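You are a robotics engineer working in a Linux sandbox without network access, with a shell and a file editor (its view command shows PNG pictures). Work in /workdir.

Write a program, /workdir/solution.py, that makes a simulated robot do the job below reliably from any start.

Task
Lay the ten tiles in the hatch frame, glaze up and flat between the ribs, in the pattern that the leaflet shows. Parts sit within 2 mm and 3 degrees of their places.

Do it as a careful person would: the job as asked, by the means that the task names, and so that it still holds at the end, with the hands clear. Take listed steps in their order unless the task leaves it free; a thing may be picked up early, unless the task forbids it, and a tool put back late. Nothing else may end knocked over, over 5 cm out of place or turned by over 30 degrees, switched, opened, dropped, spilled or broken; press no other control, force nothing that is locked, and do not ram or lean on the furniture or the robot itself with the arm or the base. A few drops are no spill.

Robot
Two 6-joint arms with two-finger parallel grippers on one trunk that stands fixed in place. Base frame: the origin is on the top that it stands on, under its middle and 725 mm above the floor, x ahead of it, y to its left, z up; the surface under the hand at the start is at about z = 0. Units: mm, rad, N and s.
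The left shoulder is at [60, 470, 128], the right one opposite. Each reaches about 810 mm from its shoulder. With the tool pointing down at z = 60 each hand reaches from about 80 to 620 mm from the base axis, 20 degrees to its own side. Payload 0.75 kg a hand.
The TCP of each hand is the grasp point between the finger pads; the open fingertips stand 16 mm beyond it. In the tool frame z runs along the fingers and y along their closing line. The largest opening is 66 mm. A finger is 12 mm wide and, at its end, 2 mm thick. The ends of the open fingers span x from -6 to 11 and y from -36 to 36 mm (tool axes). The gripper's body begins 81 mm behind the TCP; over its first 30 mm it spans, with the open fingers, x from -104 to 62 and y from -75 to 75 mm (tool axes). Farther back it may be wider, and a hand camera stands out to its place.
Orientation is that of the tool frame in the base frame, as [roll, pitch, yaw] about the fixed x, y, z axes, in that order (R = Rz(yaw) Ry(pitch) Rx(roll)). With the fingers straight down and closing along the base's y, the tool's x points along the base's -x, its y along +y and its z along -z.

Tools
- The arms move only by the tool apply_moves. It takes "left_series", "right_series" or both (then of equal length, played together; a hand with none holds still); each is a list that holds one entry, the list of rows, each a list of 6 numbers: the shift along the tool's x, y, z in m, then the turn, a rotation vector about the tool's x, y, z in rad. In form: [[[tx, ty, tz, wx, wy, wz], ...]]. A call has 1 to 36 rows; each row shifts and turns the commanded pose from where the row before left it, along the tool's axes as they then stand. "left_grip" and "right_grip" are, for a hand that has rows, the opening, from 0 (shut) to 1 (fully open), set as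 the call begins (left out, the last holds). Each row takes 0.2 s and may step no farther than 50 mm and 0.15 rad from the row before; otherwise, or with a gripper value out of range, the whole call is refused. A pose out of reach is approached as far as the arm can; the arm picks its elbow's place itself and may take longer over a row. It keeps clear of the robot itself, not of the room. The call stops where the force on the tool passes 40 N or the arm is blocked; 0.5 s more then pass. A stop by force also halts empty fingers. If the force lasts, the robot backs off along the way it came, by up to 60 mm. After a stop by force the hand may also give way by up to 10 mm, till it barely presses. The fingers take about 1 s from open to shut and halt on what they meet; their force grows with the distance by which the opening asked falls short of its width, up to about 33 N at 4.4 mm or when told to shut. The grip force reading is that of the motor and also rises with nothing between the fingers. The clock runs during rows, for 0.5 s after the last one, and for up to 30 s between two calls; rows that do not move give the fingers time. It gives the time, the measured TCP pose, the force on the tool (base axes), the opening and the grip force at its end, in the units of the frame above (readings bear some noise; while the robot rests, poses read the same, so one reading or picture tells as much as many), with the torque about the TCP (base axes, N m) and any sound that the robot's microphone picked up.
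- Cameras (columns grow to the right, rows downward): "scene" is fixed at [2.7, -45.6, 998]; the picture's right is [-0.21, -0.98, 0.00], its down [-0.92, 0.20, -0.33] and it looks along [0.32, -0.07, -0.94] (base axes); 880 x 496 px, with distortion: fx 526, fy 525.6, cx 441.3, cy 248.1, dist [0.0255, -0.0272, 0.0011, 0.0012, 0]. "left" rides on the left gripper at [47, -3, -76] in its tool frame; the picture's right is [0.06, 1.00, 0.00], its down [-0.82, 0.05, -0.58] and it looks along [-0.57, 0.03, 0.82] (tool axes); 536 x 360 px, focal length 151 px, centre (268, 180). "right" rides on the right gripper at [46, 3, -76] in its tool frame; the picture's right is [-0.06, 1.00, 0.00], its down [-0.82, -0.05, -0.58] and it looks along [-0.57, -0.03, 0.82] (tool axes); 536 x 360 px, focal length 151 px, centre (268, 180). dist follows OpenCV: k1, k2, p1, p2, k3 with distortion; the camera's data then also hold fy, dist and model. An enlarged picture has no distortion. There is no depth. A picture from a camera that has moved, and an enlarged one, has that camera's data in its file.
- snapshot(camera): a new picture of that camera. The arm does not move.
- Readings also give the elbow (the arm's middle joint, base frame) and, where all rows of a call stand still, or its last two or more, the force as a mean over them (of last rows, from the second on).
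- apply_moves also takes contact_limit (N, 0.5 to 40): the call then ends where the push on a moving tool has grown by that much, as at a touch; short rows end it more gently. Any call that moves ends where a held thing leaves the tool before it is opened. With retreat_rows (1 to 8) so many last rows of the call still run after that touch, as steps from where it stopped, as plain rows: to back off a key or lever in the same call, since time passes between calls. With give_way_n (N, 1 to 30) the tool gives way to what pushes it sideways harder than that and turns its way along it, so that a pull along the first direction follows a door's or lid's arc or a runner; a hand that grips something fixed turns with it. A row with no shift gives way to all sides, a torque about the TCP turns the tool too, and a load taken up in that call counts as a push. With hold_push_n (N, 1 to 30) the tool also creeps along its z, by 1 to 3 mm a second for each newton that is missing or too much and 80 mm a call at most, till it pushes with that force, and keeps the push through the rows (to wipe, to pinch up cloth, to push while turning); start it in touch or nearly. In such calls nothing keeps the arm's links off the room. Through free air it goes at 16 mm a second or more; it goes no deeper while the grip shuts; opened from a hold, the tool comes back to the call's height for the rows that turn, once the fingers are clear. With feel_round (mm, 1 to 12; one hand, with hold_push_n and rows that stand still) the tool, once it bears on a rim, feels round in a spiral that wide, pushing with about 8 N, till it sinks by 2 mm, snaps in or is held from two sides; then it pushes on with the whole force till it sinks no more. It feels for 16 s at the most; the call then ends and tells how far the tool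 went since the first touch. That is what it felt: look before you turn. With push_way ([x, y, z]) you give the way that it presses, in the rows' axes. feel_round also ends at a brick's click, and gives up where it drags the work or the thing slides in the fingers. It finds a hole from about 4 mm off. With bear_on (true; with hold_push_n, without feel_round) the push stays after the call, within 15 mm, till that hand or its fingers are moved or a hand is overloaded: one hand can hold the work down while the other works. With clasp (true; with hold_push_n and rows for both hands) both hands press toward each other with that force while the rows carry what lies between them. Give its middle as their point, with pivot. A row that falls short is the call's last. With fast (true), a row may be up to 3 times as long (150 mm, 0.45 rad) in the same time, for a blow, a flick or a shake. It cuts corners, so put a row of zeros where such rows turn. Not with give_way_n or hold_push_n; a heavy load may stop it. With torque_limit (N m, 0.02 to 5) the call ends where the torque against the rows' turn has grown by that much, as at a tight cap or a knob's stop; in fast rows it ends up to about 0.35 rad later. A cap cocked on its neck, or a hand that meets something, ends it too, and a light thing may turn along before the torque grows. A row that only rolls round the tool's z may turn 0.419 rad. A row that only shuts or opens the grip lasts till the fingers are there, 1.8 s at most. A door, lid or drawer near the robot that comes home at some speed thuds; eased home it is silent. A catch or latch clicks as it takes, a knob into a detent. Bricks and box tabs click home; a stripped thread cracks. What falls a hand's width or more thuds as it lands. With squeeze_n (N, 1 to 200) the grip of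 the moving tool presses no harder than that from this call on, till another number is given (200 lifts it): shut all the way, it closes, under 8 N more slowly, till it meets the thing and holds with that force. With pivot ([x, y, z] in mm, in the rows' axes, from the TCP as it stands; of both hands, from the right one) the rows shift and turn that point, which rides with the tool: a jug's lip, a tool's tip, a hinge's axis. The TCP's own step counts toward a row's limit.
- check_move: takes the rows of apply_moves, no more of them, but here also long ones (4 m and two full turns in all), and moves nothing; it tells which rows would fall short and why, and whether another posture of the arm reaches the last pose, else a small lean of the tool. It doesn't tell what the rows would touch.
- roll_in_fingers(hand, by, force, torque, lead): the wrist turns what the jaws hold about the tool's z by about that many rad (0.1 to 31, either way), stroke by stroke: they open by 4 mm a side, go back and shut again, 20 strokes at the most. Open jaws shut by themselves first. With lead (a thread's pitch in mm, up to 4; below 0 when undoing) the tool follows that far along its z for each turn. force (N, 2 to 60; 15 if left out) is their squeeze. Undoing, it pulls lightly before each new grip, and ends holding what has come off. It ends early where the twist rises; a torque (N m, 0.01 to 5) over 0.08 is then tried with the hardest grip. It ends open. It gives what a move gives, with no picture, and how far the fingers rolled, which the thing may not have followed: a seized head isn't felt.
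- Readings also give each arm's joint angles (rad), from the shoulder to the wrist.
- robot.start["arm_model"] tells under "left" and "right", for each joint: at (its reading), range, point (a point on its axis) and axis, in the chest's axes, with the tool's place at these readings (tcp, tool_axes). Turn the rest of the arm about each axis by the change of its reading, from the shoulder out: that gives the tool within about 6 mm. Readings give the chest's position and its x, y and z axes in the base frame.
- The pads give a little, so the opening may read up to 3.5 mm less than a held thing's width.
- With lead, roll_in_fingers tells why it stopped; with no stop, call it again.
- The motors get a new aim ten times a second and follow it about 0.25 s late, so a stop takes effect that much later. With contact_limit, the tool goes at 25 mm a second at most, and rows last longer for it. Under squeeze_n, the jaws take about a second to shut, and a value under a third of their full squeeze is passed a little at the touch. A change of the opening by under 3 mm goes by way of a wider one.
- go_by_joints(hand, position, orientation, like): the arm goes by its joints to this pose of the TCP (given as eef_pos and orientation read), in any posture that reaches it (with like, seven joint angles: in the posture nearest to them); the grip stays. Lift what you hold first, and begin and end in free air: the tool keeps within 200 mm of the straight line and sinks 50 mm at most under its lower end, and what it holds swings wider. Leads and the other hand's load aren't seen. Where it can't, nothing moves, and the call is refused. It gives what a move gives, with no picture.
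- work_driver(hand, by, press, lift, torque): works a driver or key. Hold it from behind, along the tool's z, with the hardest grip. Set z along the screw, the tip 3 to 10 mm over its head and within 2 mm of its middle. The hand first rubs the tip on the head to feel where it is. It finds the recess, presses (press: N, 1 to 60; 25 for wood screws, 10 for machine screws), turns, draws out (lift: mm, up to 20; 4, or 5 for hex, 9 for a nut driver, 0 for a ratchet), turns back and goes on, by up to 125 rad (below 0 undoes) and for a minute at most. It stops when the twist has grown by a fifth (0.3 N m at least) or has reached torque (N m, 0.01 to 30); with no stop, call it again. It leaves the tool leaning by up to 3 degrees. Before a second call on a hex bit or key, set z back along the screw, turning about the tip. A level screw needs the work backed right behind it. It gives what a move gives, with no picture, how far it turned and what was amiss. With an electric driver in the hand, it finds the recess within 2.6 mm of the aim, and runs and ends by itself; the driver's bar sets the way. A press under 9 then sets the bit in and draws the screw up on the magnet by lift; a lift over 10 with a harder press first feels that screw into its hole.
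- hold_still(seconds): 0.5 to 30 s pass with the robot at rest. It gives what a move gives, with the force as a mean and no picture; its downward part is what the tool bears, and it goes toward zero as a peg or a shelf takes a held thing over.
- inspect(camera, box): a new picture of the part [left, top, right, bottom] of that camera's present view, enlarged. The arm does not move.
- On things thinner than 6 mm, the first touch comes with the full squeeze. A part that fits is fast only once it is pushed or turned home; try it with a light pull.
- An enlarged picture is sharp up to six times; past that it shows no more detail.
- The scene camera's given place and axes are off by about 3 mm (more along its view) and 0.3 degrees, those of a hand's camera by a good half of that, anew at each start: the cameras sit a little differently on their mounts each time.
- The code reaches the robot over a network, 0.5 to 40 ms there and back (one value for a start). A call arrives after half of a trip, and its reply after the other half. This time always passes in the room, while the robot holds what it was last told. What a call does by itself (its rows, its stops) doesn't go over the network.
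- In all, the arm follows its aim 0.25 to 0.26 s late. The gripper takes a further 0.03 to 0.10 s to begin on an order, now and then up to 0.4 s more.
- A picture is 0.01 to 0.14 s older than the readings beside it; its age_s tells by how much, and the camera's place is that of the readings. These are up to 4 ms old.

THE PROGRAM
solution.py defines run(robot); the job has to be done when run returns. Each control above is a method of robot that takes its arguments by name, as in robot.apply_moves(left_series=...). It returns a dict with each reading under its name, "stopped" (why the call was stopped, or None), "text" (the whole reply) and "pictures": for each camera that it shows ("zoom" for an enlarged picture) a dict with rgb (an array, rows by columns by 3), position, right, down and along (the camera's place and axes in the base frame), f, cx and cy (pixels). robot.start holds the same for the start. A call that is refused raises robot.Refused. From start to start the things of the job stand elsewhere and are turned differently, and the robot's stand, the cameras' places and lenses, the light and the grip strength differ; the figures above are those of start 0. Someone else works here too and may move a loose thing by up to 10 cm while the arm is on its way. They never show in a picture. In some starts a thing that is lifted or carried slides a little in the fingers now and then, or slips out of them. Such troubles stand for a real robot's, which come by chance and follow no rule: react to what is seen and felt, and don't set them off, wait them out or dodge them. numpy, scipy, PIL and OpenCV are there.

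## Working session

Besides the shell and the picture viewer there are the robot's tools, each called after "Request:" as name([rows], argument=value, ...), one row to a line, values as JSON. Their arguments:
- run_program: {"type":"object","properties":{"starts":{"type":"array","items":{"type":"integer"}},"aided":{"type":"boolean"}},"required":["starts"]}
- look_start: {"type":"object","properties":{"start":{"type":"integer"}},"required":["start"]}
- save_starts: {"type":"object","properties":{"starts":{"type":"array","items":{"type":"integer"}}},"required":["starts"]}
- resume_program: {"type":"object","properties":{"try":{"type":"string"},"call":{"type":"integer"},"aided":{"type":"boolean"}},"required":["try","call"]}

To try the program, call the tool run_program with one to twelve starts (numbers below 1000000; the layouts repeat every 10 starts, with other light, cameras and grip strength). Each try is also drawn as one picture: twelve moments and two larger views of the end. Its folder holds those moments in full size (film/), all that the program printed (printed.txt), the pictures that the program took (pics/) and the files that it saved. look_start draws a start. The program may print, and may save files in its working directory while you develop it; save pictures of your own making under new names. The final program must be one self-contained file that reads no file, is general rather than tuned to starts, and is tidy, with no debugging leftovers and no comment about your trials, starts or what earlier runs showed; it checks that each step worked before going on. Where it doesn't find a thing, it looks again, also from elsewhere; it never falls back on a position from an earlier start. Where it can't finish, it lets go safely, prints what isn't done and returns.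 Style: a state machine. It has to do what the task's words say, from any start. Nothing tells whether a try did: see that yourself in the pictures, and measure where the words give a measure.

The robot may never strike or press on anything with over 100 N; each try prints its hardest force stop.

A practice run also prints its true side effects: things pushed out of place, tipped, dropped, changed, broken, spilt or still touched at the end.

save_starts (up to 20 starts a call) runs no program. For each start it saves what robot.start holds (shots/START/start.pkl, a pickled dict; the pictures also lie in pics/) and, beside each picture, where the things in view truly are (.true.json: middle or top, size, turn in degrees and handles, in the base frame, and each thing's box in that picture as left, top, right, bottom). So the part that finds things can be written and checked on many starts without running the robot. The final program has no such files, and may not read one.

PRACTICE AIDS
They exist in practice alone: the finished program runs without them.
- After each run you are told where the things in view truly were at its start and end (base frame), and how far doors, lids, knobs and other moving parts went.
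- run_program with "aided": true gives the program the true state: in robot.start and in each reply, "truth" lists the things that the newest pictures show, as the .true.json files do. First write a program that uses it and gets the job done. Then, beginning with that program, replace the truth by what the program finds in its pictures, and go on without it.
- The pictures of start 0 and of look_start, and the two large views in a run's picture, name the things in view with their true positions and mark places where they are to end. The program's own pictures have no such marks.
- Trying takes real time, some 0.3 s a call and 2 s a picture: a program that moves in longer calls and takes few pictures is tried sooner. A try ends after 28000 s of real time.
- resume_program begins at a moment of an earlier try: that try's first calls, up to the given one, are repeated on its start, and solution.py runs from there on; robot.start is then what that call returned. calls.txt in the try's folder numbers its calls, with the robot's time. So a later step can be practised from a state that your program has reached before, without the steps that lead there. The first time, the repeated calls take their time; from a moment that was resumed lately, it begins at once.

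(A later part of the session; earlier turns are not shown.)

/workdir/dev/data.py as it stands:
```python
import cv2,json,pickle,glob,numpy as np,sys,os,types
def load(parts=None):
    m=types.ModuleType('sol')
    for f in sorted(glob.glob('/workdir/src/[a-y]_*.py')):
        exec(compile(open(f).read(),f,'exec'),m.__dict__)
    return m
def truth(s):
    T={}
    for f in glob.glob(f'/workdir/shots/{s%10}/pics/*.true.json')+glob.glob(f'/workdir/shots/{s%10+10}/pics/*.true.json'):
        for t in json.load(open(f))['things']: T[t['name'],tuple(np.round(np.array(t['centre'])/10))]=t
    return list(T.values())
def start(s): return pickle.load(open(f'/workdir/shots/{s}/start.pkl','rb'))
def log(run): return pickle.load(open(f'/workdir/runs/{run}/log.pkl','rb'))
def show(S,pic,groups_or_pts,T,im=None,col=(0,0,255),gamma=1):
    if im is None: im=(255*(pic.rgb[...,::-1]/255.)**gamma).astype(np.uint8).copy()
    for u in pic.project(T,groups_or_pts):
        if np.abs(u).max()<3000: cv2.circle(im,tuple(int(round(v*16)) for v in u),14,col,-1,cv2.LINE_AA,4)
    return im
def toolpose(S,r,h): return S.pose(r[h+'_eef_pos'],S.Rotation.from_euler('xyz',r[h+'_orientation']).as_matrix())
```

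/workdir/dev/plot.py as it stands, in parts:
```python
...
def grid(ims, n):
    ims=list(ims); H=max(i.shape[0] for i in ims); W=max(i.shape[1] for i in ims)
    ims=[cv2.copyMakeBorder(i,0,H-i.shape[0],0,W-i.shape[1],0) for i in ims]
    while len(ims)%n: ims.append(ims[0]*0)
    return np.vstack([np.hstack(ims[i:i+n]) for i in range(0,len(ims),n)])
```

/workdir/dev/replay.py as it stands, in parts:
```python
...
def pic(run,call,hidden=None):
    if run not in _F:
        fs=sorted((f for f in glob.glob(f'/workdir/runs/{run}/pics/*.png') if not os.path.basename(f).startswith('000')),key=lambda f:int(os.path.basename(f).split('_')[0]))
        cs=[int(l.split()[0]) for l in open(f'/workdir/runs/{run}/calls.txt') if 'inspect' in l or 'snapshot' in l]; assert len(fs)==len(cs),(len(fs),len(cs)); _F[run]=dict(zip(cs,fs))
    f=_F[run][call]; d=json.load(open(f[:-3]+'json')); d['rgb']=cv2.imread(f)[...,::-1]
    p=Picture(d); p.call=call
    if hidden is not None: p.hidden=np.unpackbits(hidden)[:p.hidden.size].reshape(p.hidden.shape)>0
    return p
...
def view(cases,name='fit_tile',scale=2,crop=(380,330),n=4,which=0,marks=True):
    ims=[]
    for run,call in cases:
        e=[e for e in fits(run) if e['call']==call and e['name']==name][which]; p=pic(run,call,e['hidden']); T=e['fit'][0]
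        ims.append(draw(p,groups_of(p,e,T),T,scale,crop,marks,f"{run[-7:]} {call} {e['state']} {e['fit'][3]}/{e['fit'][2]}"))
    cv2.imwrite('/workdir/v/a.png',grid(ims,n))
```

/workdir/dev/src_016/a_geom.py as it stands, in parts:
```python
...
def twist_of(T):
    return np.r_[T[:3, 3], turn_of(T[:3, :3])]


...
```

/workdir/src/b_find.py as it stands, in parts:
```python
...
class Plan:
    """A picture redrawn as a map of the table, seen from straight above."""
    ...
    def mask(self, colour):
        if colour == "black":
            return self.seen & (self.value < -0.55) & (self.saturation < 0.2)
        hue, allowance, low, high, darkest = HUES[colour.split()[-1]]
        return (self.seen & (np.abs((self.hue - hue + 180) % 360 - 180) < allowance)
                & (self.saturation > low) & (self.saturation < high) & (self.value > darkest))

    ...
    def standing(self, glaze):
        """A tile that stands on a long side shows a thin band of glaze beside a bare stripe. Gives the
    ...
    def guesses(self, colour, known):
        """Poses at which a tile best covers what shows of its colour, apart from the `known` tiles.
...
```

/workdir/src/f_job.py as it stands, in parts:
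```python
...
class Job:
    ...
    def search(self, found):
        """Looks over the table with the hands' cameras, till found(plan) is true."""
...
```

```bash
cd /workdir; ls runs/019_start79; awk '$1>=320 && $1<=480' runs/019_start79/log.txt | grep -v "drive" | sed -e 's/Slot([^)]*)//' | cut -c1-190
```

```text
calls.txt
film
film.png
log.pkl
log.txt
pics
printed.txt
solution.py
 320   543    TRUE teal tilt 0 z [8.0, 18.0] at [ 0.1 -0.3] rubs 1 -> choose SEATED
 320   543 CHOOSE 
 320   543 APPROACH  right <cream> [ 393.3 -534.8    0. ] r=339 direct=True width 49 grip [0. 0. 5. 0. 0. 0.] ODD []
 322   550     tile 97/97 moved [ 0.1 -0.6  1.2 -0.1  0.1 -0.8]
 322   550 GRASP  ODD []
 324   552     tile 111/111 moved [-0.7  0.3  0.6 -0.1 -0.1 -0.1]
 325   553      settle [-1.6 -0.3  0.4  0.  -0.1  0. ] -> [ 0.2  0.4  0.4  0.2 -0.6  0. ]
 326   553     tile 112/112 moved [ 0.  -0.1 -0.  -0.1 -0.1 -0. ]
 328   555     tile 124/124 moved [-0.1  0.   0.1 -0.1 -0.1 -0. ]
 330   559 CARRY_OVER hand in tile [-0.1 -0.   4.7  0.   0.2 -0. ] gap 48.2
 331   563   STOPPED stopped in row 17 (right hand): the held thing left the tool; the commanded pose is now the measured one
 331   563 RECOVER 
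 334   568 SEEK_TILE 
 337   579 CHOOSE 
 338   580 APPROACH  right <cream> [154.7  48.7   0. ] r=527 direct=True width 49 grip [0. 0. 5. 0. 0. 0.] ODD []
 341   592     tile 101/101 moved [-2.5 -0.7 -0.4  0.  -0.   0.1]
 341   592 GRASP  ODD []
 343   593     tile 111/111 moved [-0.6  0.3 -0.1 -0.   0.1 -0.1]
 345   595     tile 127/127 moved [-0.1 -0.   0.2  0.  -0.  -0.1]
 346   596      settle [-1.4 -0.1  1.2 -0.   0.  -0. ] -> [-0.1 -0.2  0.4 -0.  -0.4  0. ]
 347   596     tile 124/124 moved [-0.1  0.1 -0.2  0.  -0.   0.1]
 349   600 CARRY_OVER hand in tile [ 0.1 -0.   5.1  0.  -0.4 -0. ] gap 48.1
 351   603     tile 110/124 moved [ 0.2  0.   0.2 -0.   0.1  0. ]
 351   603     tile 110/124 moved [ 0.2  0.   0.2 -0.   0.1  0. ]
 351   603     frame 39/60 moved [ 0.8 -1.3 -0.2 -0.2  0.2  0.3]
 351   603     frame 25/72 moved [-1.2 -2.3 -0.5 -0.2  0.   0.8]
 351   603     frame 22/70 moved [-0.7 -2.1 -0.2  0.3 -0.1 -0.1]
 351   603     frame 22/64 moved [-1.6  0.1  0.4  0.1  0.3 -1.2]
 351   603 SEEK_FRAME 
 353   611 SET_BACK 
 353   611 CARRY_OVER hand in tile [-0.1 -0.   4.9  0.  -0.4 -0. ] gap 48.1
 355   616     tile 69/123 moved [-0.3  0.8 -0.4 -0.1  0.  -0. ]
 355   616     tile 106/120 moved [ 0.1  0.  -4.1 -0.   0.  -0. ]
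 355   616    surprise 88.5 [ 0.1  0.  -4.1 -0.   0.  -0. ] sd [0.5 0.3 0.4 0.6 0.7 0.5]
 355   616     frame 78/95 moved [-3.4 -5.1  0.3  0.2 -0.2 -1.3]
 355   616     frame 77/94 moved [-4.1 -0.5 -3.7  0.1 -3.8  0.6]
 355   616     frame 78/95 moved [-3.3  0.1 -3.   0.4 -2.3 -0.3]
 355   616     frame 79/95 moved [-4.4 -0.5 -3.8 -0.1 -4.1  0.7]
 355   616 LAY hand in tile [ 0.  -0.   9.2  0.  -0.4  0. ] gap 48.1
 357   621     tile 59/124 moved [ 0.1  0.1 -0.5 -0.1  0.2  0.1]
 357   621     tile 119/119 moved [ 1.1  0.1 -4.4  0.1 -5.4  0.1]
 357   621    surprise 174.5 [ 1.1  0.1 -4.4  0.1 -5.4  0.1] sd [0.5 0.3 0.4 0.6 0.7 0.5]
 357   621     frame 25/58 moved [ 0.3 -0.5  0.3 -0.1  0.1 -0.2]
 357   621     frame 26/59 moved [ 0.3 -0.5  0.2 -0.3  0.1 -0.2]
 357   621     frame 25/60 moved [-0.4  0.2  1.  -0.6  0.8 -2. ]
 357   621     frame 25/58 moved [ 3.3  0.5 -3.2 -0.4  0.2 -0.4]
 357   621     frame 29/75 moved [-2.1  1.7 -1.9  1.4  0.8 -0.9]
 357   621 SET_BACK 
 358   625 CARRY_OVER hand in tile [-0.1 -0.   9.6 -0.1  5.1 -0.1] gap 47.9
 360   627     tile 70/123 moved [ 0.   0.7 -0.6 -0.2 -0.6 -0.4]
 360   627     tile 96/119 moved [ 1.   0.  -4.5  0.1 -5.5  0.2]
 360   627    surprise 175.2 [ 1.   0.  -4.5  0.1 -5.5  0.2] sd [0.5 0.3 0.4 0.6 0.7 0.5]
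 360   627     frame 95/103 moved [ 0.7  0.2 -0.3 -0.3 -0.3  0. ]
 360   627 LAY hand in tile [ 0.1 -0.   9.6 -0.1  5.1 -0.2] gap 47.9
 362   630     tile 38/125 moved [ 0.9 -0.   0.1  0.   0.  -0.4]
 362   630     tile 87/87 moved [  4.2   0.1  -5.3   0.  -20.2  -0.4]
 362   630    surprise 1038.3 [  4.2   0.1  -5.3   0.  -20.2  -0.4] sd [0.5 0.3 0.4 0.6 0.7 0.5]
 362   630     frame 41/71 moved [-0.2 -0.8  0.3 -0.1  0.1 -0.2]
 362   630     frame 40/72 moved [-0.1 -0.9  0.4 -0.1  0.1 -0.3]
 362   630     frame 31/70 moved [-2.9  1.   1.3 -1.3  0.1 -1.4]
 362   630     frame 41/86 moved [ 1.   0.3  1.5  0.1 -0.2 -1.5]
 362   630     frame 23/63 moved [ 5.1 -1.3 -4.2 -0.6 -0.2  1.6]
 362   630 SET_BACK 
 363   634   STOPPED stopped in row 3 (right hand): the held thing left the tool; the commanded pose is now the measured one
 363   634 RECOVER 
 365   639 SEEK_TILE 
 368   649 CHOOSE 
 369   650 APPROACH  right <cream> [337.5 -19.    4. ] r=530 direct=True width 49 grip [0. 0. 5. 0. 0. 0.] ODD [('long t', [341.0, -20.0, 20.0], -29.0, 8)]
 372   661     tile 50/96 moved [-2.1 -3.1  0.1 -0.1 -0.2 -2.3]
 372   661     tile 103/103 moved [-4.3 -0.1 11.3 -3.4 -6.8 -1.4]
 372   661     tile 104/104 moved [-6.2  0.2  4.3 -3.5 -6.8 -1.4]
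 372   661     tile 104/104 moved [-8.1  0.4 -2.7 -3.5 -6.8 -1.4]
 372   661     tile 50/96 moved [ 4.6 -3.4  0.1 -0.1 -0.2 -2.3]
 372   661     tile 104/104 moved [ 2.1 -0.4 11.3 -3.4 -6.8 -1.4]
 372   661     tile 104/104 moved [-0.1 -0.1  4.3 -3.5 -6.8 -1.4]
 372   661     tile 104/104 moved [-2.4  0.2 -2.7 -3.5 -6.8 -1.4]
 372   661     tile 50/96 moved [-2.1 -3.1  0.1 -0.1 -0.2 -2.3]
 372   661     tile 103/103 moved [-4.3 -0.1 11.3 -3.4 -6.8 -1.4]
 372   661     tile 104/104 moved [-6.2  0.2  4.3 -3.5 -6.8 -1.4]
 372   661     tile 104/104 moved [-8.1  0.4 -2.7 -3.5 -6.8 -1.4]
 372   661     frame 53/70 moved [ 0.3 -1.2  0.9  0.2 -0.3  0. ]
 372   661     frame 40/50 moved [-3.9 -0.5 -2.6 -2.2  1.6 -0.5]
 372   661     frame 40/53 moved [-4.1 -0.5 -2.5 -2.3  1.7 -0.6]
 372   661     frame 40/53 moved [-4.  -0.7 -2.7 -2.4  1.9 -0.9]
 372   661    offset 120.53 -0.2 15.7 [-14.2  20.4   7.7   8.5  -7.1 151.5]
 372   661    offset 46.93 -0.2 15.7 [ 14.2 -20.4   7.7  -5.2  -6.3 -28.2]
 372   661    offset 46.93 -0.2 15.7 [ 14.2 -20.4   7.7  -5.2  -6.3 -28.2]
 372   661 CHOOSE 
 372   661 APPROACH  right <cream> [341.2 -20.9  15.9] r=530 direct=True width 49 grip [0. 0. 5. 0. 0. 0.] ODD [('long t', [341.0, -20.0, 20.0], -29.0, 8)]
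 374   666     tile 40/85 moved [-2.3 -2.8  0.2 -0.1  0.  -1.3]
 374   666     tile 96/96 moved [ 3.1 -0.3 10.6 -3.1 -6.7 -0.2]
 374   666     tile 96/96 moved [ 1.2 -0.2  3.7 -3.3 -6.7 -0.2]
 374   666     tile 96/96 moved [-0.7 -0.2 -3.3 -3.4 -6.7 -0.2]
 374   666     tile 47/90 moved [ 4.6  3.6  0.   0.1 -0.2 -0.1]
 374   666     tile 96/96 moved [ 2.   0.3 10.6 -3.2 -6.6 -1.4]
 374   666     tile 96/96 moved [ 0.2  0.4  3.7 -3.3 -6.7 -1.4]
 374   666     tile 96/96 moved [-1.5  0.4 -3.3 -3.4 -6.7 -1.4]
 374   666     tile 40/85 moved [-2.3 -2.8  0.2 -0.1  0.  -1.3]
 374   666     tile 96/96 moved [ 3.1 -0.3 10.6 -3.1 -6.7 -0.2]
 374   666     tile 96/96 moved [ 1.2 -0.2  3.7 -3.3 -6.7 -0.2]
 374   666     tile 96/96 moved [-0.7 -0.2 -3.3 -3.4 -6.7 -0.2]
 374   666     frame 54/78 moved [-0.2  0.1  0.  -0.1 -0.  -0. ]
 374   666     frame 48/71 moved [-2.9 -1.1 -3.4 -2.4  1.4 -0.6]
 374   666     frame 51/72 moved [-3.  -1.  -3.1 -2.1  1.2 -0.7]
 374   666     frame 50/71 moved [-3.1 -1.3 -3.8 -2.7  0.8 -0.7]
 374   666    offset 120.10 -0.7 16.3 [-13.8  20.    7.8   9.2  -7.6 151.1]
 374   666    offset 46.79 -0.7 16.3 [ 13.8 -20.    7.8  -5.6  -6.8 -28.5]
 374   666    offset 46.79 -0.7 16.3 [ 13.8 -20.    7.8  -5.6  -6.8 -28.5]
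 374   666 GRASP  ODD [('long t', [341.0, -20.0, 20.0], -29.0, 8)]
 376   671     tile 111/111 moved [-0.2  0.4  0.4 -0.1 -0.3 -0. ]
 378   673     tile 124/124 moved [ 0.   0.   0.4 -0.  -0.1 -0.1]
 380   677 CARRY_OVER hand in tile [ 0.9 -0.   5.   0.   0.1  0. ] gap 48.0
 382   679     tile 123/123 moved [-0.1  0.   0.2  0.  -0.1  0.2]
 382   679     tile 123/123 moved [-0.1  0.   0.2  0.  -0.2  0.2]
 382   679     frame 39/60 moved [-0.3 -0.  -1.  -0.8  0.9 -0.3]
 382   679     frame 31/63 moved [-3.6 -4.8 -0.4 -0.1 -0.5  1.1]
 382   679     frame 19/60 moved [-1.5 -1.4  0.1 -0.3  0.2  0.1]
 382   679     frame 20/59 moved [-4.   0.1 -1.6 -0.1  0.4 -0.2]
 382   679 SEEK_FRAME 
 384   686 SET_BACK 
 384   686 CARRY_OVER hand in tile [ 1.  -0.   4.8 -0.   0.3 -0.2] gap 48.0
 386   690     tile 101/123 moved [-0.2  0.   0.2  0.  -0.1  0.2]
 386   690     tile 101/123 moved [-0.2  0.   0.2  0.1 -0.1  0.2]
 386   690     frame 87/101 moved [-1.2 -4.5 -0.1  0.  -0.  -1.2]
 386   690 LAY hand in tile [ 1.1 -0.   4.8 -0.   0.2 -0.2] gap 48.0
 388   693     tile 123/123 moved [-0.1  0.1  0.3  0.  -0.3  0.2]
 388   693     tile 123/123 moved [-0.1  0.1  0.4 -0.  -0.3  0.2]
 388   693     frame 24/56 moved [ 0.  -0.1 -0.7  0.  -0.  -0.1]
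 388   693     frame 23/55 moved [ 0.7 -0.3  0.5  0.   0.1 -0.6]
 388   693     frame 18/56 moved [-2.6 -3.3 -1.7 -0.6 -0.1 -0.1]
 388   693     frame 20/54 moved [ 0.1  0.8  2.8 -0.   0.5 -0.7]
 388   693     frame 22/51 moved [-1.7  0.8  3.8 -0.2 -0.4  0.3]
 388   693 SET_BACK 
 389   697 CARRY_OVER hand in tile [ 1.  -0.1  4.7 -0.   0.4 -0.2] gap 48.0
 391   698     tile 105/123 moved [-0.2  0.1  0.2  0.1 -0.3  0.2]
 391   698     tile 105/123 moved [-0.2  0.1  0.3  0.1 -0.3  0.2]
 391   698     frame 110/118 moved [-0.1  0.4 -0.4  0.  -0.2 -0.1]
 391   698 LAY hand in tile [ 1.1 -0.1  4.7 -0.1  0.4 -0.2] gap 48.0
 393   702     tile 123/123 moved [-0.1  0.1  0.3  0.  -0.3  0.2]
 393   702     tile 123/123 moved [-0.1  0.1  0.3 -0.  -0.3  0.2]
 393   702     frame 28/56 moved [ 0.5 -0.3  0.6 -0.1  0.2 -0.2]
 393   702     frame 28/56 moved [ 0.5 -0.3  0.5 -0.1  0.2 -0.3]
 393   702     frame 17/54 moved [ 0.5 -4.2  2.3 -0.7  0.3 -1. ]
 393   702     frame 16/55 moved [ 0.6 -4.1  1.7 -0.7  0.4 -1. ]
 393   702     frame 21/56 moved [-0.   1.1  2.9 -0.   0.  -0.5]
 393   702 SET_BACK 
 394   705 SET_DOWN hand in tile [ 1.  -0.1  4.7 -0.   0.4 -0.2] gap 48.0
 396   710     tile 120/123 moved [-0.1 -0.1  0.4  0.  -0.5  0.2]
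 396   710     tile 121/123 moved [-0.1 -0.1  0.5  0.  -0.5  0.2]
 401   718 CHOOSE 
 401   718 REVISIT 
 403   721     frame 143/175 moved [ 0.9  0.3 -0.4 -0.   0.  -0.2]
 403   721     frame 143/173 moved [-1.8 -3.1  2.7 -0.5 -1.1 -1.2]
 403   721     frame 143/175 moved [-1.6 -3.   2.2 -0.7 -1.2 -1.1]
 403   721     frame 142/174 moved [-2.2 -3.2  2.7 -1.  -1.4 -1.1]
 403   721    REVISITED yellow 26 0 right
 403   721 CHECK 
 405   726     frame 98/120 moved [-0.1 -0.1  0.2 -0.1  0.   0.1]
 405   726     tile 95/97 moved [ 0.1 -0.3 -0.  -0.4  0.1  0.1]
 407   728     frame 90/131 moved [-2.5  2.1  1.4 -0.1  0.3 -0.3]
 407   728     tile 102/114 moved [-0.4 -0.1 -0.2  0.4 -0.1  0.3]
 407   728    verdict 2 0.4 -0.3 -0.1
 408   728    TRUE yellow tilt 0 z [8.0, 18.0] at [-0.7 -0.6] rubs 0 -> choose SEATED
 408   728 CHOOSE 
 408   728 REVISIT 
 410   731     frame 126/161 moved [ 2.5 -3.2 -1.   0.1 -0.3  0.4]
 410   731     frame 124/159 moved [-1.3 -3.1  2.   0.3  0.1 -1.6]
 410   731     frame 125/161 moved [-1.3 -3.1  2.1  0.4  0.2 -1.6]
 410   731     frame 124/159 moved [-1.2 -3.1  2.1  0.3  0.1 -1.6]
 410   731    REVISITED blue -26 0 right
 410   731 CHECK 
 412   736     frame 97/111 moved [ 0.1  0.1 -0.4 -0.   0.1  0. ]
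 412   736     tile 40/97 moved [ 2.  -2.3  0.4 -8.3  2.8  0.5]
 414   738     frame 86/123 moved [-2.7  1.7  1.2 -0.2  0.  -0.3]
 414   738     tile 53/105 moved [ 1.2  2.7  0.4  0.1 -5.9 -6.2]
 414   738    verdict 0 0.0 0.0 0.0
 414   738    TRUE blue tilt 0 z [8.0, 18.0] at [ 0.3 -0.4] rubs 0 -> choose NO
 414   738 CHOOSE 
 414   738 REVISIT 
 416   744     frame 118/167 moved [ 1.7 -1.3 -0.3  0.6 -0.2  0.4]
 416   744     frame 117/166 moved [-0.3  2.2  1.5 -1.4 -3.  -0.2]
 416   744     frame 116/165 moved [-0.3  2.1  1.5 -1.3 -3.1 -0.1]
 416   744     frame 118/166 moved [ 0.   1.9  1.5 -0.9 -2.4 -0.1]
 416   744    REVISITED black -26 65 right
 416   744 CHECK 
 418   748     frame 112/146 moved [ 0.2 -0.1  0.3  0.  -0.  -0.1]
 418   748     tile 8/32 moved [ 0.4  0.7 -0.1 -0.  -1.1 -0.4]
 420   752     frame 79/96 moved [-2.4 -1.4 -0.  -0.3  0.6 -0. ]
 420   752     tile 11/40 moved [-0.7  0.3  0.4 -2.7 -0.6  1.1]
 420   752    verdict 0 0.0 0.0 0.0
 420   752    TRUE black tilt 0 z [8.0, 18.0] at [-1.  -0.4] rubs 0 -> choose NO
 420   752 CHOOSE 
 420   752 REVISIT 
 422   755     frame 137/202 moved [ 3.5  0.9 -1.2 -0.2 -0.2 -0.3]
 422   755     frame 137/203 moved [-0.2  0.7  0.5  0.8 -0.8 -0.1]
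 422   755     frame 137/202 moved [-0.2  0.8  0.1  0.6 -0.7 -0. ]
 422   755     frame 138/204 moved [-0.1  0.8  0.2  0.6 -0.7 -0. ]
 422   755    REVISITED red -26 39 right
 422   755 CHECK 
 424   759     frame 129/181 moved [-0.2  0.2 -0.1  0.   0.  -0.1]
 424   759     tile 7/27 moved [ 0.8 -0.1 -0.5 -6.7 -0.7 -1.6]
 426   763     frame 100/116 moved [-2.8 -1.4  1.   0.2 -0.2  0.3]
 426   763     tile 0/35 moved [0. 0. 0. 0. 0. 0.]
 426   763    verdict 0 0.0 0.0 0.0
 426   763    TRUE red tilt 0 z [8.0, 18.0] at [-0.1 -0.4] rubs 0 -> choose NO
 426   763 CHOOSE 
 426   763 REVISIT 
 428   767     frame 102/138 moved [ 6.2  3.1 -1.1 -0.5 -0.4 -0.2]
 428   767     frame 103/138 moved [ 0.2 -2.3 -2.4  0.7  2.8  1.1]
 428   767     frame 101/138 moved [ 0.5 -3.  -1.9  0.9  2.3  0.9]
 428   767     frame 85/138 moved [ 0.4 -2.  -1.9  1.4  2.8  0.9]
 428   767    REVISITED red 39 -52 right
 428   767 CHECK 
 430   771     frame 100/128 moved [-0.1  0.1 -0.2 -0.   0.   0.1]
 430   771     tile 30/30 moved [-0.1  0.2 -1.  -1.9  0.3  0.5]
 432   774     frame 123/207 moved [-2.6 -2.1 -0.1  0.3  0.5 -0.1]
 432   774     frame 123/206 moved [-2.6 -2.1 -0.1  0.3  0.5 -0.1]
 432   774     frame 126/211 moved [ 2.7  0.4  2.8  2.2 -0.9 -0.3]
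 432   774     frame 124/209 moved [-0.3  4.   2.8  0.4 -2.2  1.4]
 432   774     frame 126/205 moved [ 1.6  3.   5.9  2.5 -2.9  1.1]
 432   774    verdict 1 0.4 -1.5 -0.4
 432   774    TRUE red tilt 0 z [8.0, 18.0] at [-0.2 -0.1] rubs 0 -> choose NO
 432   774 CHOOSE 
 432   774 REVISIT 
 434   778     frame 144/185 moved [ 0.5 -1.   0.2  0.3 -0.1  0. ]
 434   778     frame 125/180 moved [-1.5 -3.1  0.7  0.6  0.2  0.5]
 434   778     frame 132/186 moved [-2.2 -1.9 -0.6  1.4  0.6  0.8]
 434   778     frame 135/181 moved [ 0.3 -2.8 -1.1  0.5  2.4  0.2]
 434   778    REVISITED black 13 -52 right
 434   778 CHECK 
 436   780     frame 110/148 moved [-0.   0.2  0.2  0.  -0.2 -0. ]
 436   780     tile 24/36 moved [1.7 0.  2.9 5.4 0.1 0.5]
 438   783     frame 118/187 moved [-0.6  0.8  3.6 -0.4  0.2  0.4]
 438   783     tile 8/34 moved [-0.3 -0.3  0.6 -1.1  0.4 -0.1]
 438   783    verdict 1 1.8 1.7 3.9
 438   783    TRUE black tilt 0 z [8.0, 18.0] at [-0.1 -0.1] rubs 1 -> choose NO
 438   783 CHOOSE 
 438   783 REVISIT 
 440   785     frame 90/139 moved [-3.3  0.2 -0.9 -0.3  0.4 -0.5]
 440   785     frame 86/138 moved [ 1.8 -1.2 -3.6  1.  -1.1  0.4]
 440   785     frame 84/136 moved [ 1.9 -1.2 -3.   1.2 -0.8  0.5]
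 440   785     frame 85/137 moved [ 1.8 -1.2 -3.7  0.3 -1.1  0.5]
 440   785    REVISITED teal 52 52 right
 440   785 CHECK 
 442   788     frame 36/88 moved [-1.6  0.7  0.1 -0.  -0.1 -0.1]
 442   788     frame 38/80 moved [-3.3  0.8 -0.2 -0.1  0.  -0.3]
 442   788     frame 41/96 moved [ 4.1 -1.3  0.3 -0.   0.6 -0.8]
 442   788     frame 44/111 moved [ 1.6  1.9  2.1 -0.6  0.6  0.6]
 442   788     frame 50/87 moved [-3.  -7.9 -7.   0.3  0.8  2.7]
 444   792     frame 67/93 moved [-0.7 -1.7  1.6  0.4  0.3 -0.1]
 444   792     tile 41/68 moved [ 0.5  1.4 -1.3  4.  -0.4  0.1]
 444   792    verdict 1 1.3 -3.4 1.0
 444   792    TRUE teal tilt 0 z [8.0, 18.0] at [-0.5  0.3] rubs 0 -> choose NO
 444   792 CHOOSE 
 444   792 REVISIT 
 446   795     frame 98/138 moved [ 4.1 -0.6 -1.2 -0.  -0.6 -0.3]
 446   795     frame 103/151 moved [-2.9 -0.9  0.1  2.4  0.1  1.7]
 446   795     frame 103/144 moved [-2.7 -0.8 -1.   1.7  0.2  1.4]
 446   795     frame 108/144 moved [-0.1 -0.7  2.4 -0.4 -0.6  1.4]
 446   795    REVISITED teal -52 -52 right
 446   795 CHECK 
 448   798     frame 67/91 moved [-0.1  0.1  0.  -0.  -0.   0. ]
 448   798     tile 75/75 moved [-1.4  0.5 -3.4 -0.5  3.7  0.1]
 450   800     frame 59/81 moved [-1.8  2.4  3.4  0.3  0.6  0.1]
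 450   800     tile 63/69 moved [ 0.2 -4.3 -3.1 -0.   0.4 -0.4]
 450   800    verdict 2 1.3 -6.1 0.9
 451   800    TRUE teal tilt 0 z [8.0, 18.0] at [ 0.1 -0.3] rubs 1 -> choose SEATED
 451   800 CHOOSE 
 451   800 APPROACH  right <blue> [328.7 -89.8   9.3] r=466 direct=True width 49 grip [0. 0. 5. 0. 0. 0.] ODD []
 453   807     tile 31/59 moved [-6.1  0.4  0.  -0.  -0.  -8.9]
 453   807     tile 17/45 moved [-5.7  1.  -0.1 -2.7 -5.1 -8.2]
 453   807     tile 18/48 moved [-6.3  2.3 -0.3 -3.9 -5.8 -8.1]
 453   807     tile 17/71 moved [ 0.4  2.6 -1.1 -1.1 -4.  -8.3]
 453   807     tile 47/107 moved [-1.6 -0.5 -0.8  0.1 -0.1 -8.4]
 453   807     tile 54/93 moved [-1.3  0.6 -1.1  2.9 -5.  -8.3]
 453   807     tile 50/111 moved [-2.8  0.8 -7.5  1.7 -2.5 -8.6]
 453   807     tile 48/105 moved [ 2.9  1.6 -5.1  0.2 -9.6 -7.1]
 453   807 SEEK_TILE 
 456   818 CHOOSE 
 456   818 APPROACH  right <blue> [299.1 -83.3   0. ] r=455 direct=True width 49 grip [0. 0. 5. 0. 0. 0.] ODD []
 458   824     tile 0/65 moved [0. 0. 0. 0. 0. 0.]
 458   824     tile 0/68 moved [0. 0. 0. 0. 0. 0.]
 458   824     tile 11/74 moved [ 3.4  0.2  0.2 -0.6  1.4  1.5]
 458   824     tile 25/79 moved [ 1.5 -6.2  1.2  3.3  5.6  1.8]
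 458   824     tile 36/115 moved [-0.9 -1.3  0.4 -0.   0.1 -5.1]
 458   824     tile 38/115 moved [-2.  -0.2 -2.6  7.3  2.8 -5. ]
 458   824     tile 45/125 moved [ 4.   0.4 -7.   4.   1.9  1.5]
 458   824     tile 53/139 moved [  1.8  -3.6   2.3 -11.7   0.    0.7]
 458   824 SEEK_TILE 
 460   831 CHOOSE 
 460   831 APPROACH  right <cream> [ 357.  -103.3    4. ] r=472 direct=False width 49 grip [0. 0. 5. 0. 0. 0.] ODD []
 463   842     tile 34/99 moved [ 1.2 -1.  -0.   0.1 -0.1  2.4]
 463   842     tile 89/110 moved [-2.6 -4.9 13.2 -0.2  1.3  2. ]
 463   842     tile 91/110 moved [-4.3 -4.8  6.2 -0.4  1.3  2. ]
 463   842     tile 90/110 moved [-6.1 -4.6 -0.4  0.1  0.7  2.2]
 463   842     tile 42/88 moved [-5.9 -4.2  0.4  0.   0.   2.2]
 463   842     tile 90/110 moved [ 6.4  0.1 13.2 -0.4  1.4  2. ]
 463   842     tile 89/110 moved [ 4.1 -0.   6.5 -0.   0.9  2.1]
 463   842     tile 91/111 moved [ 1.9 -0.1 -0.4  0.2  0.5  2.2]
 463   842     tile 34/99 moved [ 1.2 -1.  -0.   0.1 -0.1  2.4]
 463   842     tile 89/110 moved [-2.6 -4.9 13.2 -0.2  1.3  2. ]
 463   842     tile 91/110 moved [-4.3 -4.8  6.2 -0.4  1.3  2. ]
 463   842     tile 90/110 moved [-6.1 -4.6 -0.4  0.1  0.7  2.2]
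 463   842     frame 107/158 moved [-0.8  1.4  0.1 -0.1 -0.4 -0.5]
 463   842     frame 128/164 moved [-2.3  0.6  2.5  0.3 -0.7  0.1]
 463   842     frame 120/168 moved [-4.4  4.1 -0.4 -0.6 -0.4 -0.4]
 463   842     frame 126/156 moved [-1.5  1.2 -0.1  0.7  2.  -0.5]
 463   842 CHOOSE 
 463   842 APPROACH  right <cream> [360.6 -99.5  17.8] r=477 direct=False width 49 grip [0. 0. 5. 0. 0. 0.] ODD []
 465   846     tile 38/81 moved [-7.2 -3.4  0.3 -0.   0.1  0.3]
 465   846     tile 80/99 moved [ 3.7 -0.5 12.9 -0.2  1.1  0.2]
 465   846     tile 80/99 moved [ 1.8 -0.3  5.9 -0.3  1.1  0.2]
 465   846     tile 82/99 moved [-0.1 -0.  -0.8 -0.3  0.6  0.3]
 465   846     tile 38/81 moved [-7.4 -4.3  0.3 -0.   0.1  2.3]
 465   846     tile 80/99 moved [ 3.4 -1.  12.7 -0.3  1.4  2.2]
 465   846     tile 82/99 moved [ 1.5 -0.8  6.  -0.3  0.9  2.3]
 465   846     tile 81/99 moved [-0.4 -0.7 -0.9 -0.3  0.9  2.3]
 465   846     tile 38/81 moved [-7.2 -3.4  0.3 -0.   0.1  0.3]
 465   846     tile 80/99 moved [ 3.7 -0.5 12.9 -0.2  1.1  0.2]
 465   846     tile 80/99 moved [ 1.8 -0.3  5.9 -0.3  1.1  0.2]
 465   846     tile 82/99 moved [-0.1 -0.  -0.8 -0.3  0.6  0.3]
 465   846     frame 136/167 moved [-0.2 -0.3 -0.1  0.1 -0.1  0.1]
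 465   846     frame 136/167 moved [-1.   0.1 -0.4  1.2  1.8 -0. ]
 465   846     frame 135/166 moved [-1.   0.3 -0.8  0.8  1.3  0.3]
 465   846     frame 136/165 moved [-0.6  0.2 -0.4  1.6  1.9  0. ]
 465   846 GRASP  ODD []
 467   849     tile 91/111 moved [-0.6  0.6 -0.1  0.3 -0.1 -0.2]
 469   851     tile 101/124 moved [ 0.   0.2  0.4 -0.1 -0.3  0. ]
 471   855 SET_DOWN hand in tile [ 0.3 -0.   4.9  0.   0.4  0. ] gap 48.4
 473   858     tile 124/124 moved [ 0.1 -0.   0.7 -0.1 -0.4  0. ]
 473   858     tile 124/124 moved [ 0.1 -0.   0.7 -0.2 -0.4 -0. ]
 474   860   STOPPED stopped in row 6 (right hand): the held thing left the tool; the commanded pose is now the measured one
 474   860 RECOVER 
 477   866 SEEK_TILE 
 479   870 CHOOSE 
 480   872 APPROACH  right <blue> [297.3 -88.7   0. ] r=449 direct=True width 49 grip [  0.   0.   5.  -0.  -0. -90.] ODD []
```

```bash
cd /workdir/dev; awk '$1>=330 && $1<=338' ../runs/019_start79/log.txt | cut -c1-200;  cat > t.py <<'E'
from replay import *
run='019_start79'; ims=[]
for c in (336,351,355,463):
    for d in (0,1,-1):
        try: p=pic(run,c+d); break
        except KeyError: pass
    im=p.rgb[...,::-1].astype(np.uint8); im=cv2.resize(im,(804,540)).copy(); cv2.putText(im,f'{run} {c+d}',(3,13),0,.45,(255,0,255)); ims.append(im)
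    if c==336:
        pl=Plan(p,p.place,(150,550,-350,50),1.5,14)
        for col in ('cream','cream back'): print(col,[twist_of(g)*DEG for g in pl.guesses(col,[])])
        print(pl.standing('cream'))
        m=cv2.resize(np.dstack([pl.mask('cream'),pl.mask('back'),pl.seen]).astype(np.uint8)*200,(540,540)); ims.append(m)
cv2.imwrite('/workdir/v/a.png',grid(ims,3))
E
python3 t.py
```

```text
 330   559       drive r [ 0.2 -0.6 39.9] miss [-1.  -0.4 -1.5] at [ 390.7 -533.4   44.1] gap 48.2
 330   559 CARRY_OVER hand in tile [-0.1 -0.   4.7  0.   0.2 -0. ] gap 48.2
 331   563   STOPPED stopped in row 17 (right hand): the held thing left the tool; the commanded pose is now the measured one
 331   563 RECOVER 
 333   566       drive r [0.  0.  5.6] miss [ 1.9  2.8 25.7] at [359.5 -83.5  70.5] gap 0.0
 334   568 SEEK_TILE 
 336   579       drive r [-33.8 -16.3  79.9] miss [0.3 2.  3.9] at [325.8 -98.3 153.9] gap 65.3
 337   579 CHOOSE 
 338   580       drive l [ 0.7  0.1 -0.7] miss [ 1.  -0.3  0.9] at [301.  516.6 220.9] gap 63.3
 338   580 APPROACH Slot(colour='cream', x=-78, y=26, yaw=1.5707963267948966) right <cream> [154.7  48.7   0. ] r=527 direct=True width 49 grip [0. 0. 5. 0. 0. 0.] ODD []
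cream [array([ 366. , -102.5,    4. ,    0. ,    0. ,  165. ])]
cream back []
[]
```

View /workdir/v/a.png

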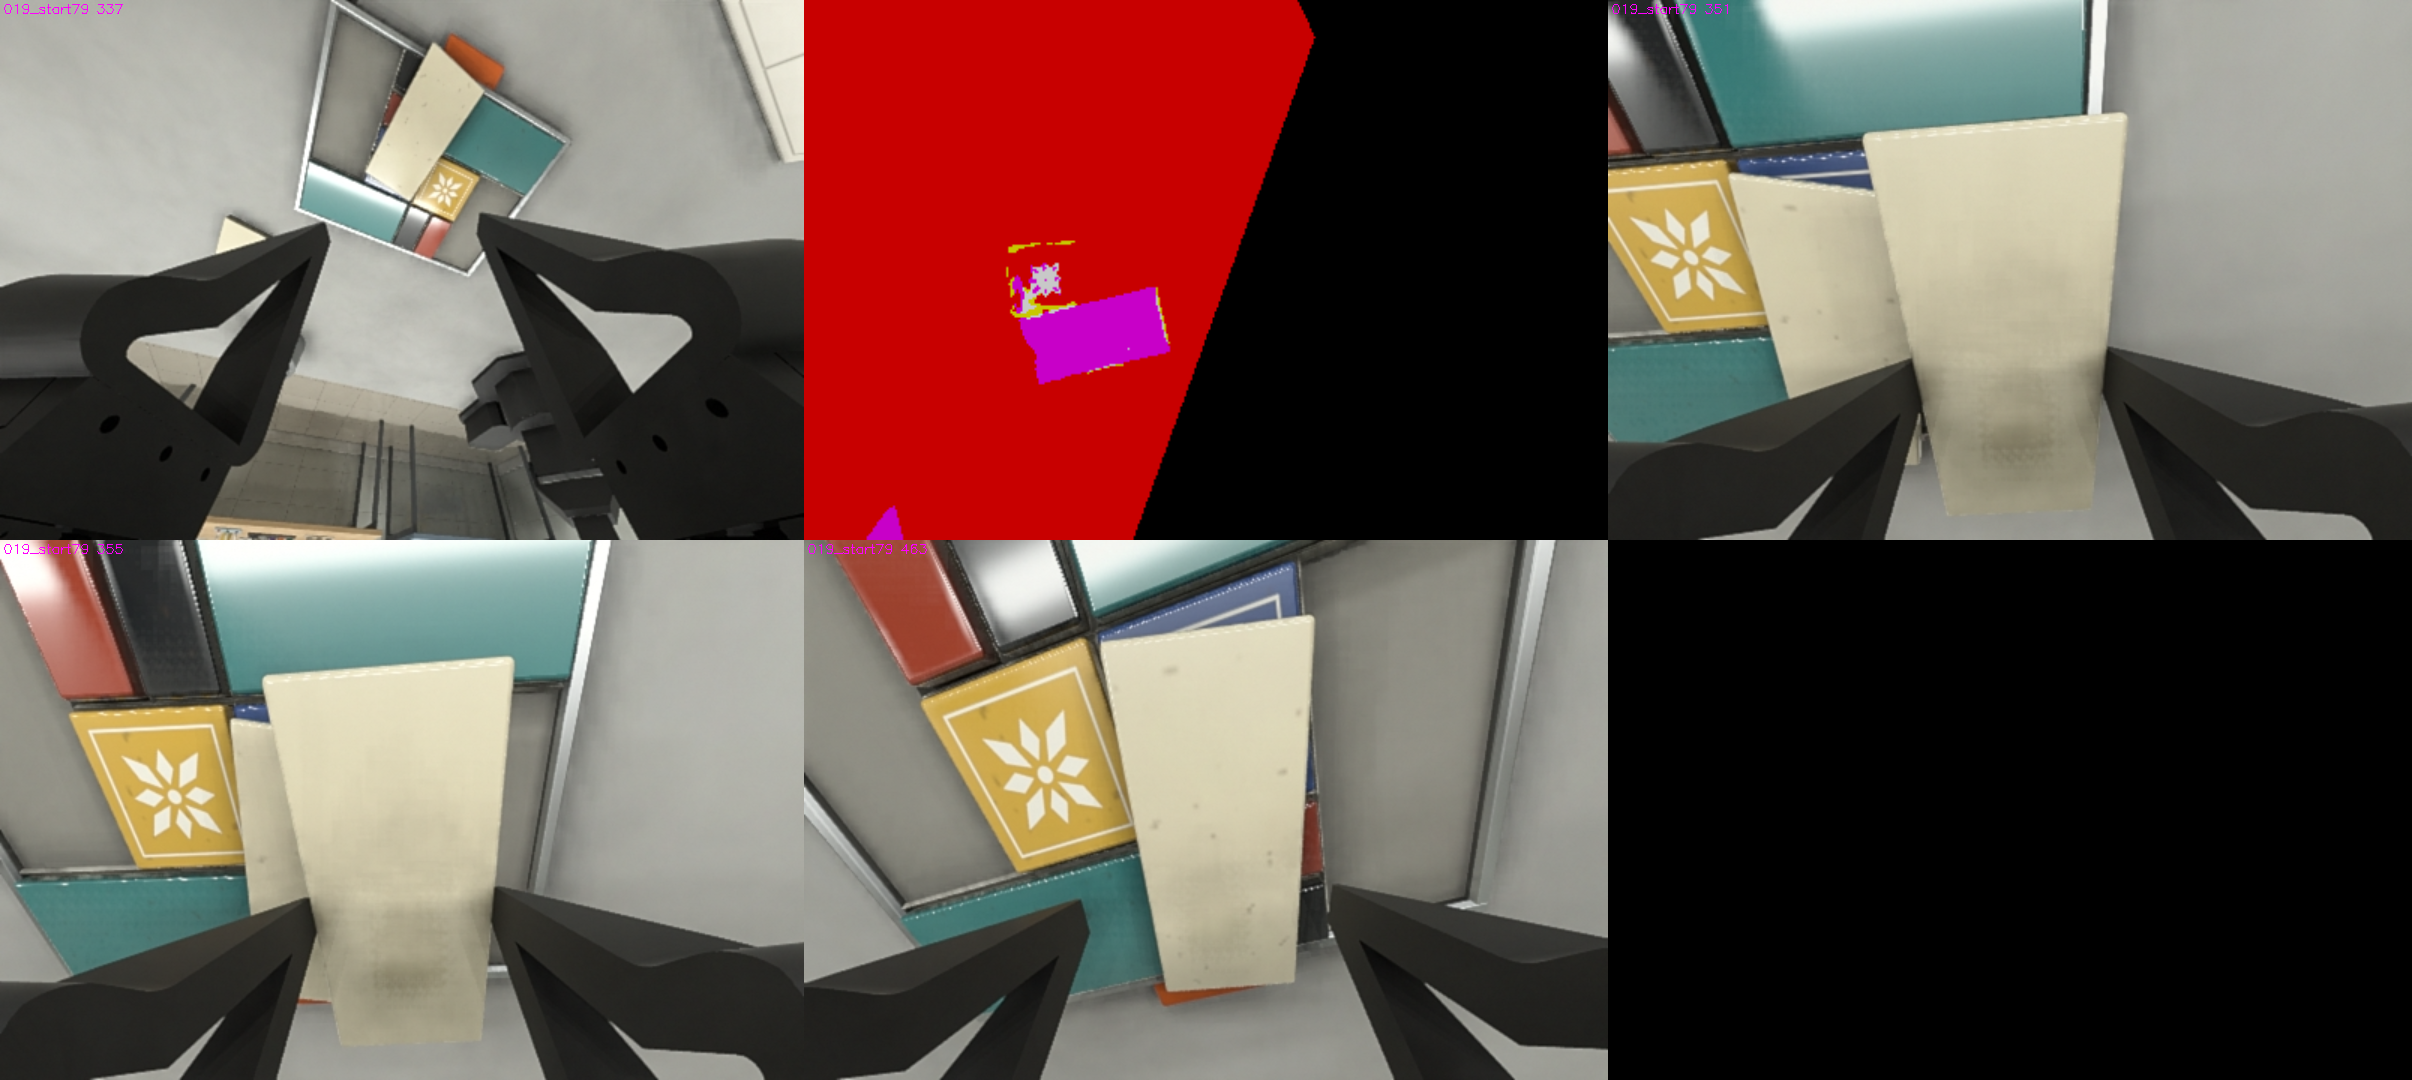

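```bash
cd /workdir/dev; cat > t.py <<'E'
import re,glob,collections,numpy as np
R=collections.defaultdict(list)
for f in sorted(glob.glob('/workdir/runs/01[3-9]*/log.txt')):
    review=False; v=None; prev={}
    for l in open(f):
        if 'REVIEW' in l: review=True
        m=re.search(r'verdict (\d) (\S+) (\S+) (\S+)',l)
        if m: v=[float(x) for x in m.groups()]
        m=re.search(r'TRUE (\w+) tilt (\d+) z \[(\S+), (\S+)\] at \[ *(\S+) +(\S+) *\] rubs (\d+) -> (\w+) (\w+)',l)
        if m:
            c,t,z0,z1,x,y,rubs,nx,ver=m.groups(); ride=not(t=='0' and z1=='18.0')
            if np.hypot(float(x),float(y))>10: continue
            R[c=='black',review,ride].append((v[3],v[1],int(v[0]),int(rubs),ver,f[14:25],l.split()[0],c,t,z1,x,y))
for k in sorted(R):
    a=R[k]; h=np.array([r[0] for r in a]); print('black,review,ride',k,len(a),'high pct',np.percentile(h,[0,10,50,90,100]).round(1),'seated',sum(r[4]=='SEATED' for r in a))
    if k[2]:
        for r in sorted(a): print('     ',r)
E
python3 t.py
```

```text
black,review,ride (False, False, False) 217 high pct [-0.7 -0.2  0.1  0.7  2.6] seated 204
black,review,ride (False, False, True) 11 high pct [2.5 2.5 3.  3.3 3.4] seated 0
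      (2.5, 1.0, 2, 0, 'NO', '019_start73', '384', 'cream', '1', '21.0', '-1.', '0.2')
      (2.5, 1.3, 2, 0, 'NO', '019_start76', '287', 'teal', '1', '20.0', '-0.6', '0.2')
      (2.5, 1.9, 1, 0, 'NO', '016_start66', '190', 'red', '10', '22.0', '-0.3', '1.7')
      (2.6, 0.9, 2, 0, 'NO', '019_start72', '371', 'cream', '1', '20.0', '-0.2', '-0.1')
      (2.9, 3.8, 2, 1, 'NO', '016_start66', '201', 'red', '10', '22.0', '0.5', '2.9')
      (3.0, 2.0, 2, 0, 'NO', '016_start61', '220', 'red', '9', '21.0', '0.9', '-1.2')
      (3.1, 1.5, 2, 0, 'NO', '019_start83', '374', 'cream', '2', '21.0', '-0.', '-0.3')
      (3.2, 0.6, 2, 0, 'NO', '019_start75', '464', 'cream', '2', '21.0', '-1.2', '0.3')
      (3.2, 1.7, 2, 0, 'NO', '019_start77', '187', 'red', '3', '21.0', '1.4', '0.')
      (3.3, 1.9, 2, 0, 'NO', '019_start73', '267', 'teal', '2', '21.0', '1.6', '-0.6')
      (3.4, 5.8, 2, 1, 'NO', '014_start42', '66', 'yellow', '0', '22.0', '-5.3', '-3.8')
black,review,ride (False, True, False) 158 high pct [-1.  -0.2  0.2  0.5  3.9] seated 157
black,review,ride (True, False, False) 99 high pct [-0.4  0.2  1.6  3.9  5.3] seated 60
black,review,ride (True, False, True) 4 high pct [1.8 1.8 2.  2.8 3.1] seated 0
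      (1.8, 2.1, 2, 0, 'NO', '016_start64', '83', 'black', '3', '21.0', '-2.6', '0.2')
      (1.9, 1.0, 2, 0, 'NO', '018_start61', '123', 'black', '6', '20.0', '-0.1', '0.8')
      (2.0, 1.3, 2, 0, 'NO', '019_start70', '123', 'black', '8', '21.0', '-0.', '0.4')
      (3.1, 2.2, 2, 0, 'NO', '016_start66', '447', 'black', '10', '22.0', '-0.6', '2.1')
black,review,ride (True, True, False) 69 high pct [-0.9  0.8  1.9  3.9  6. ] seated 40
```

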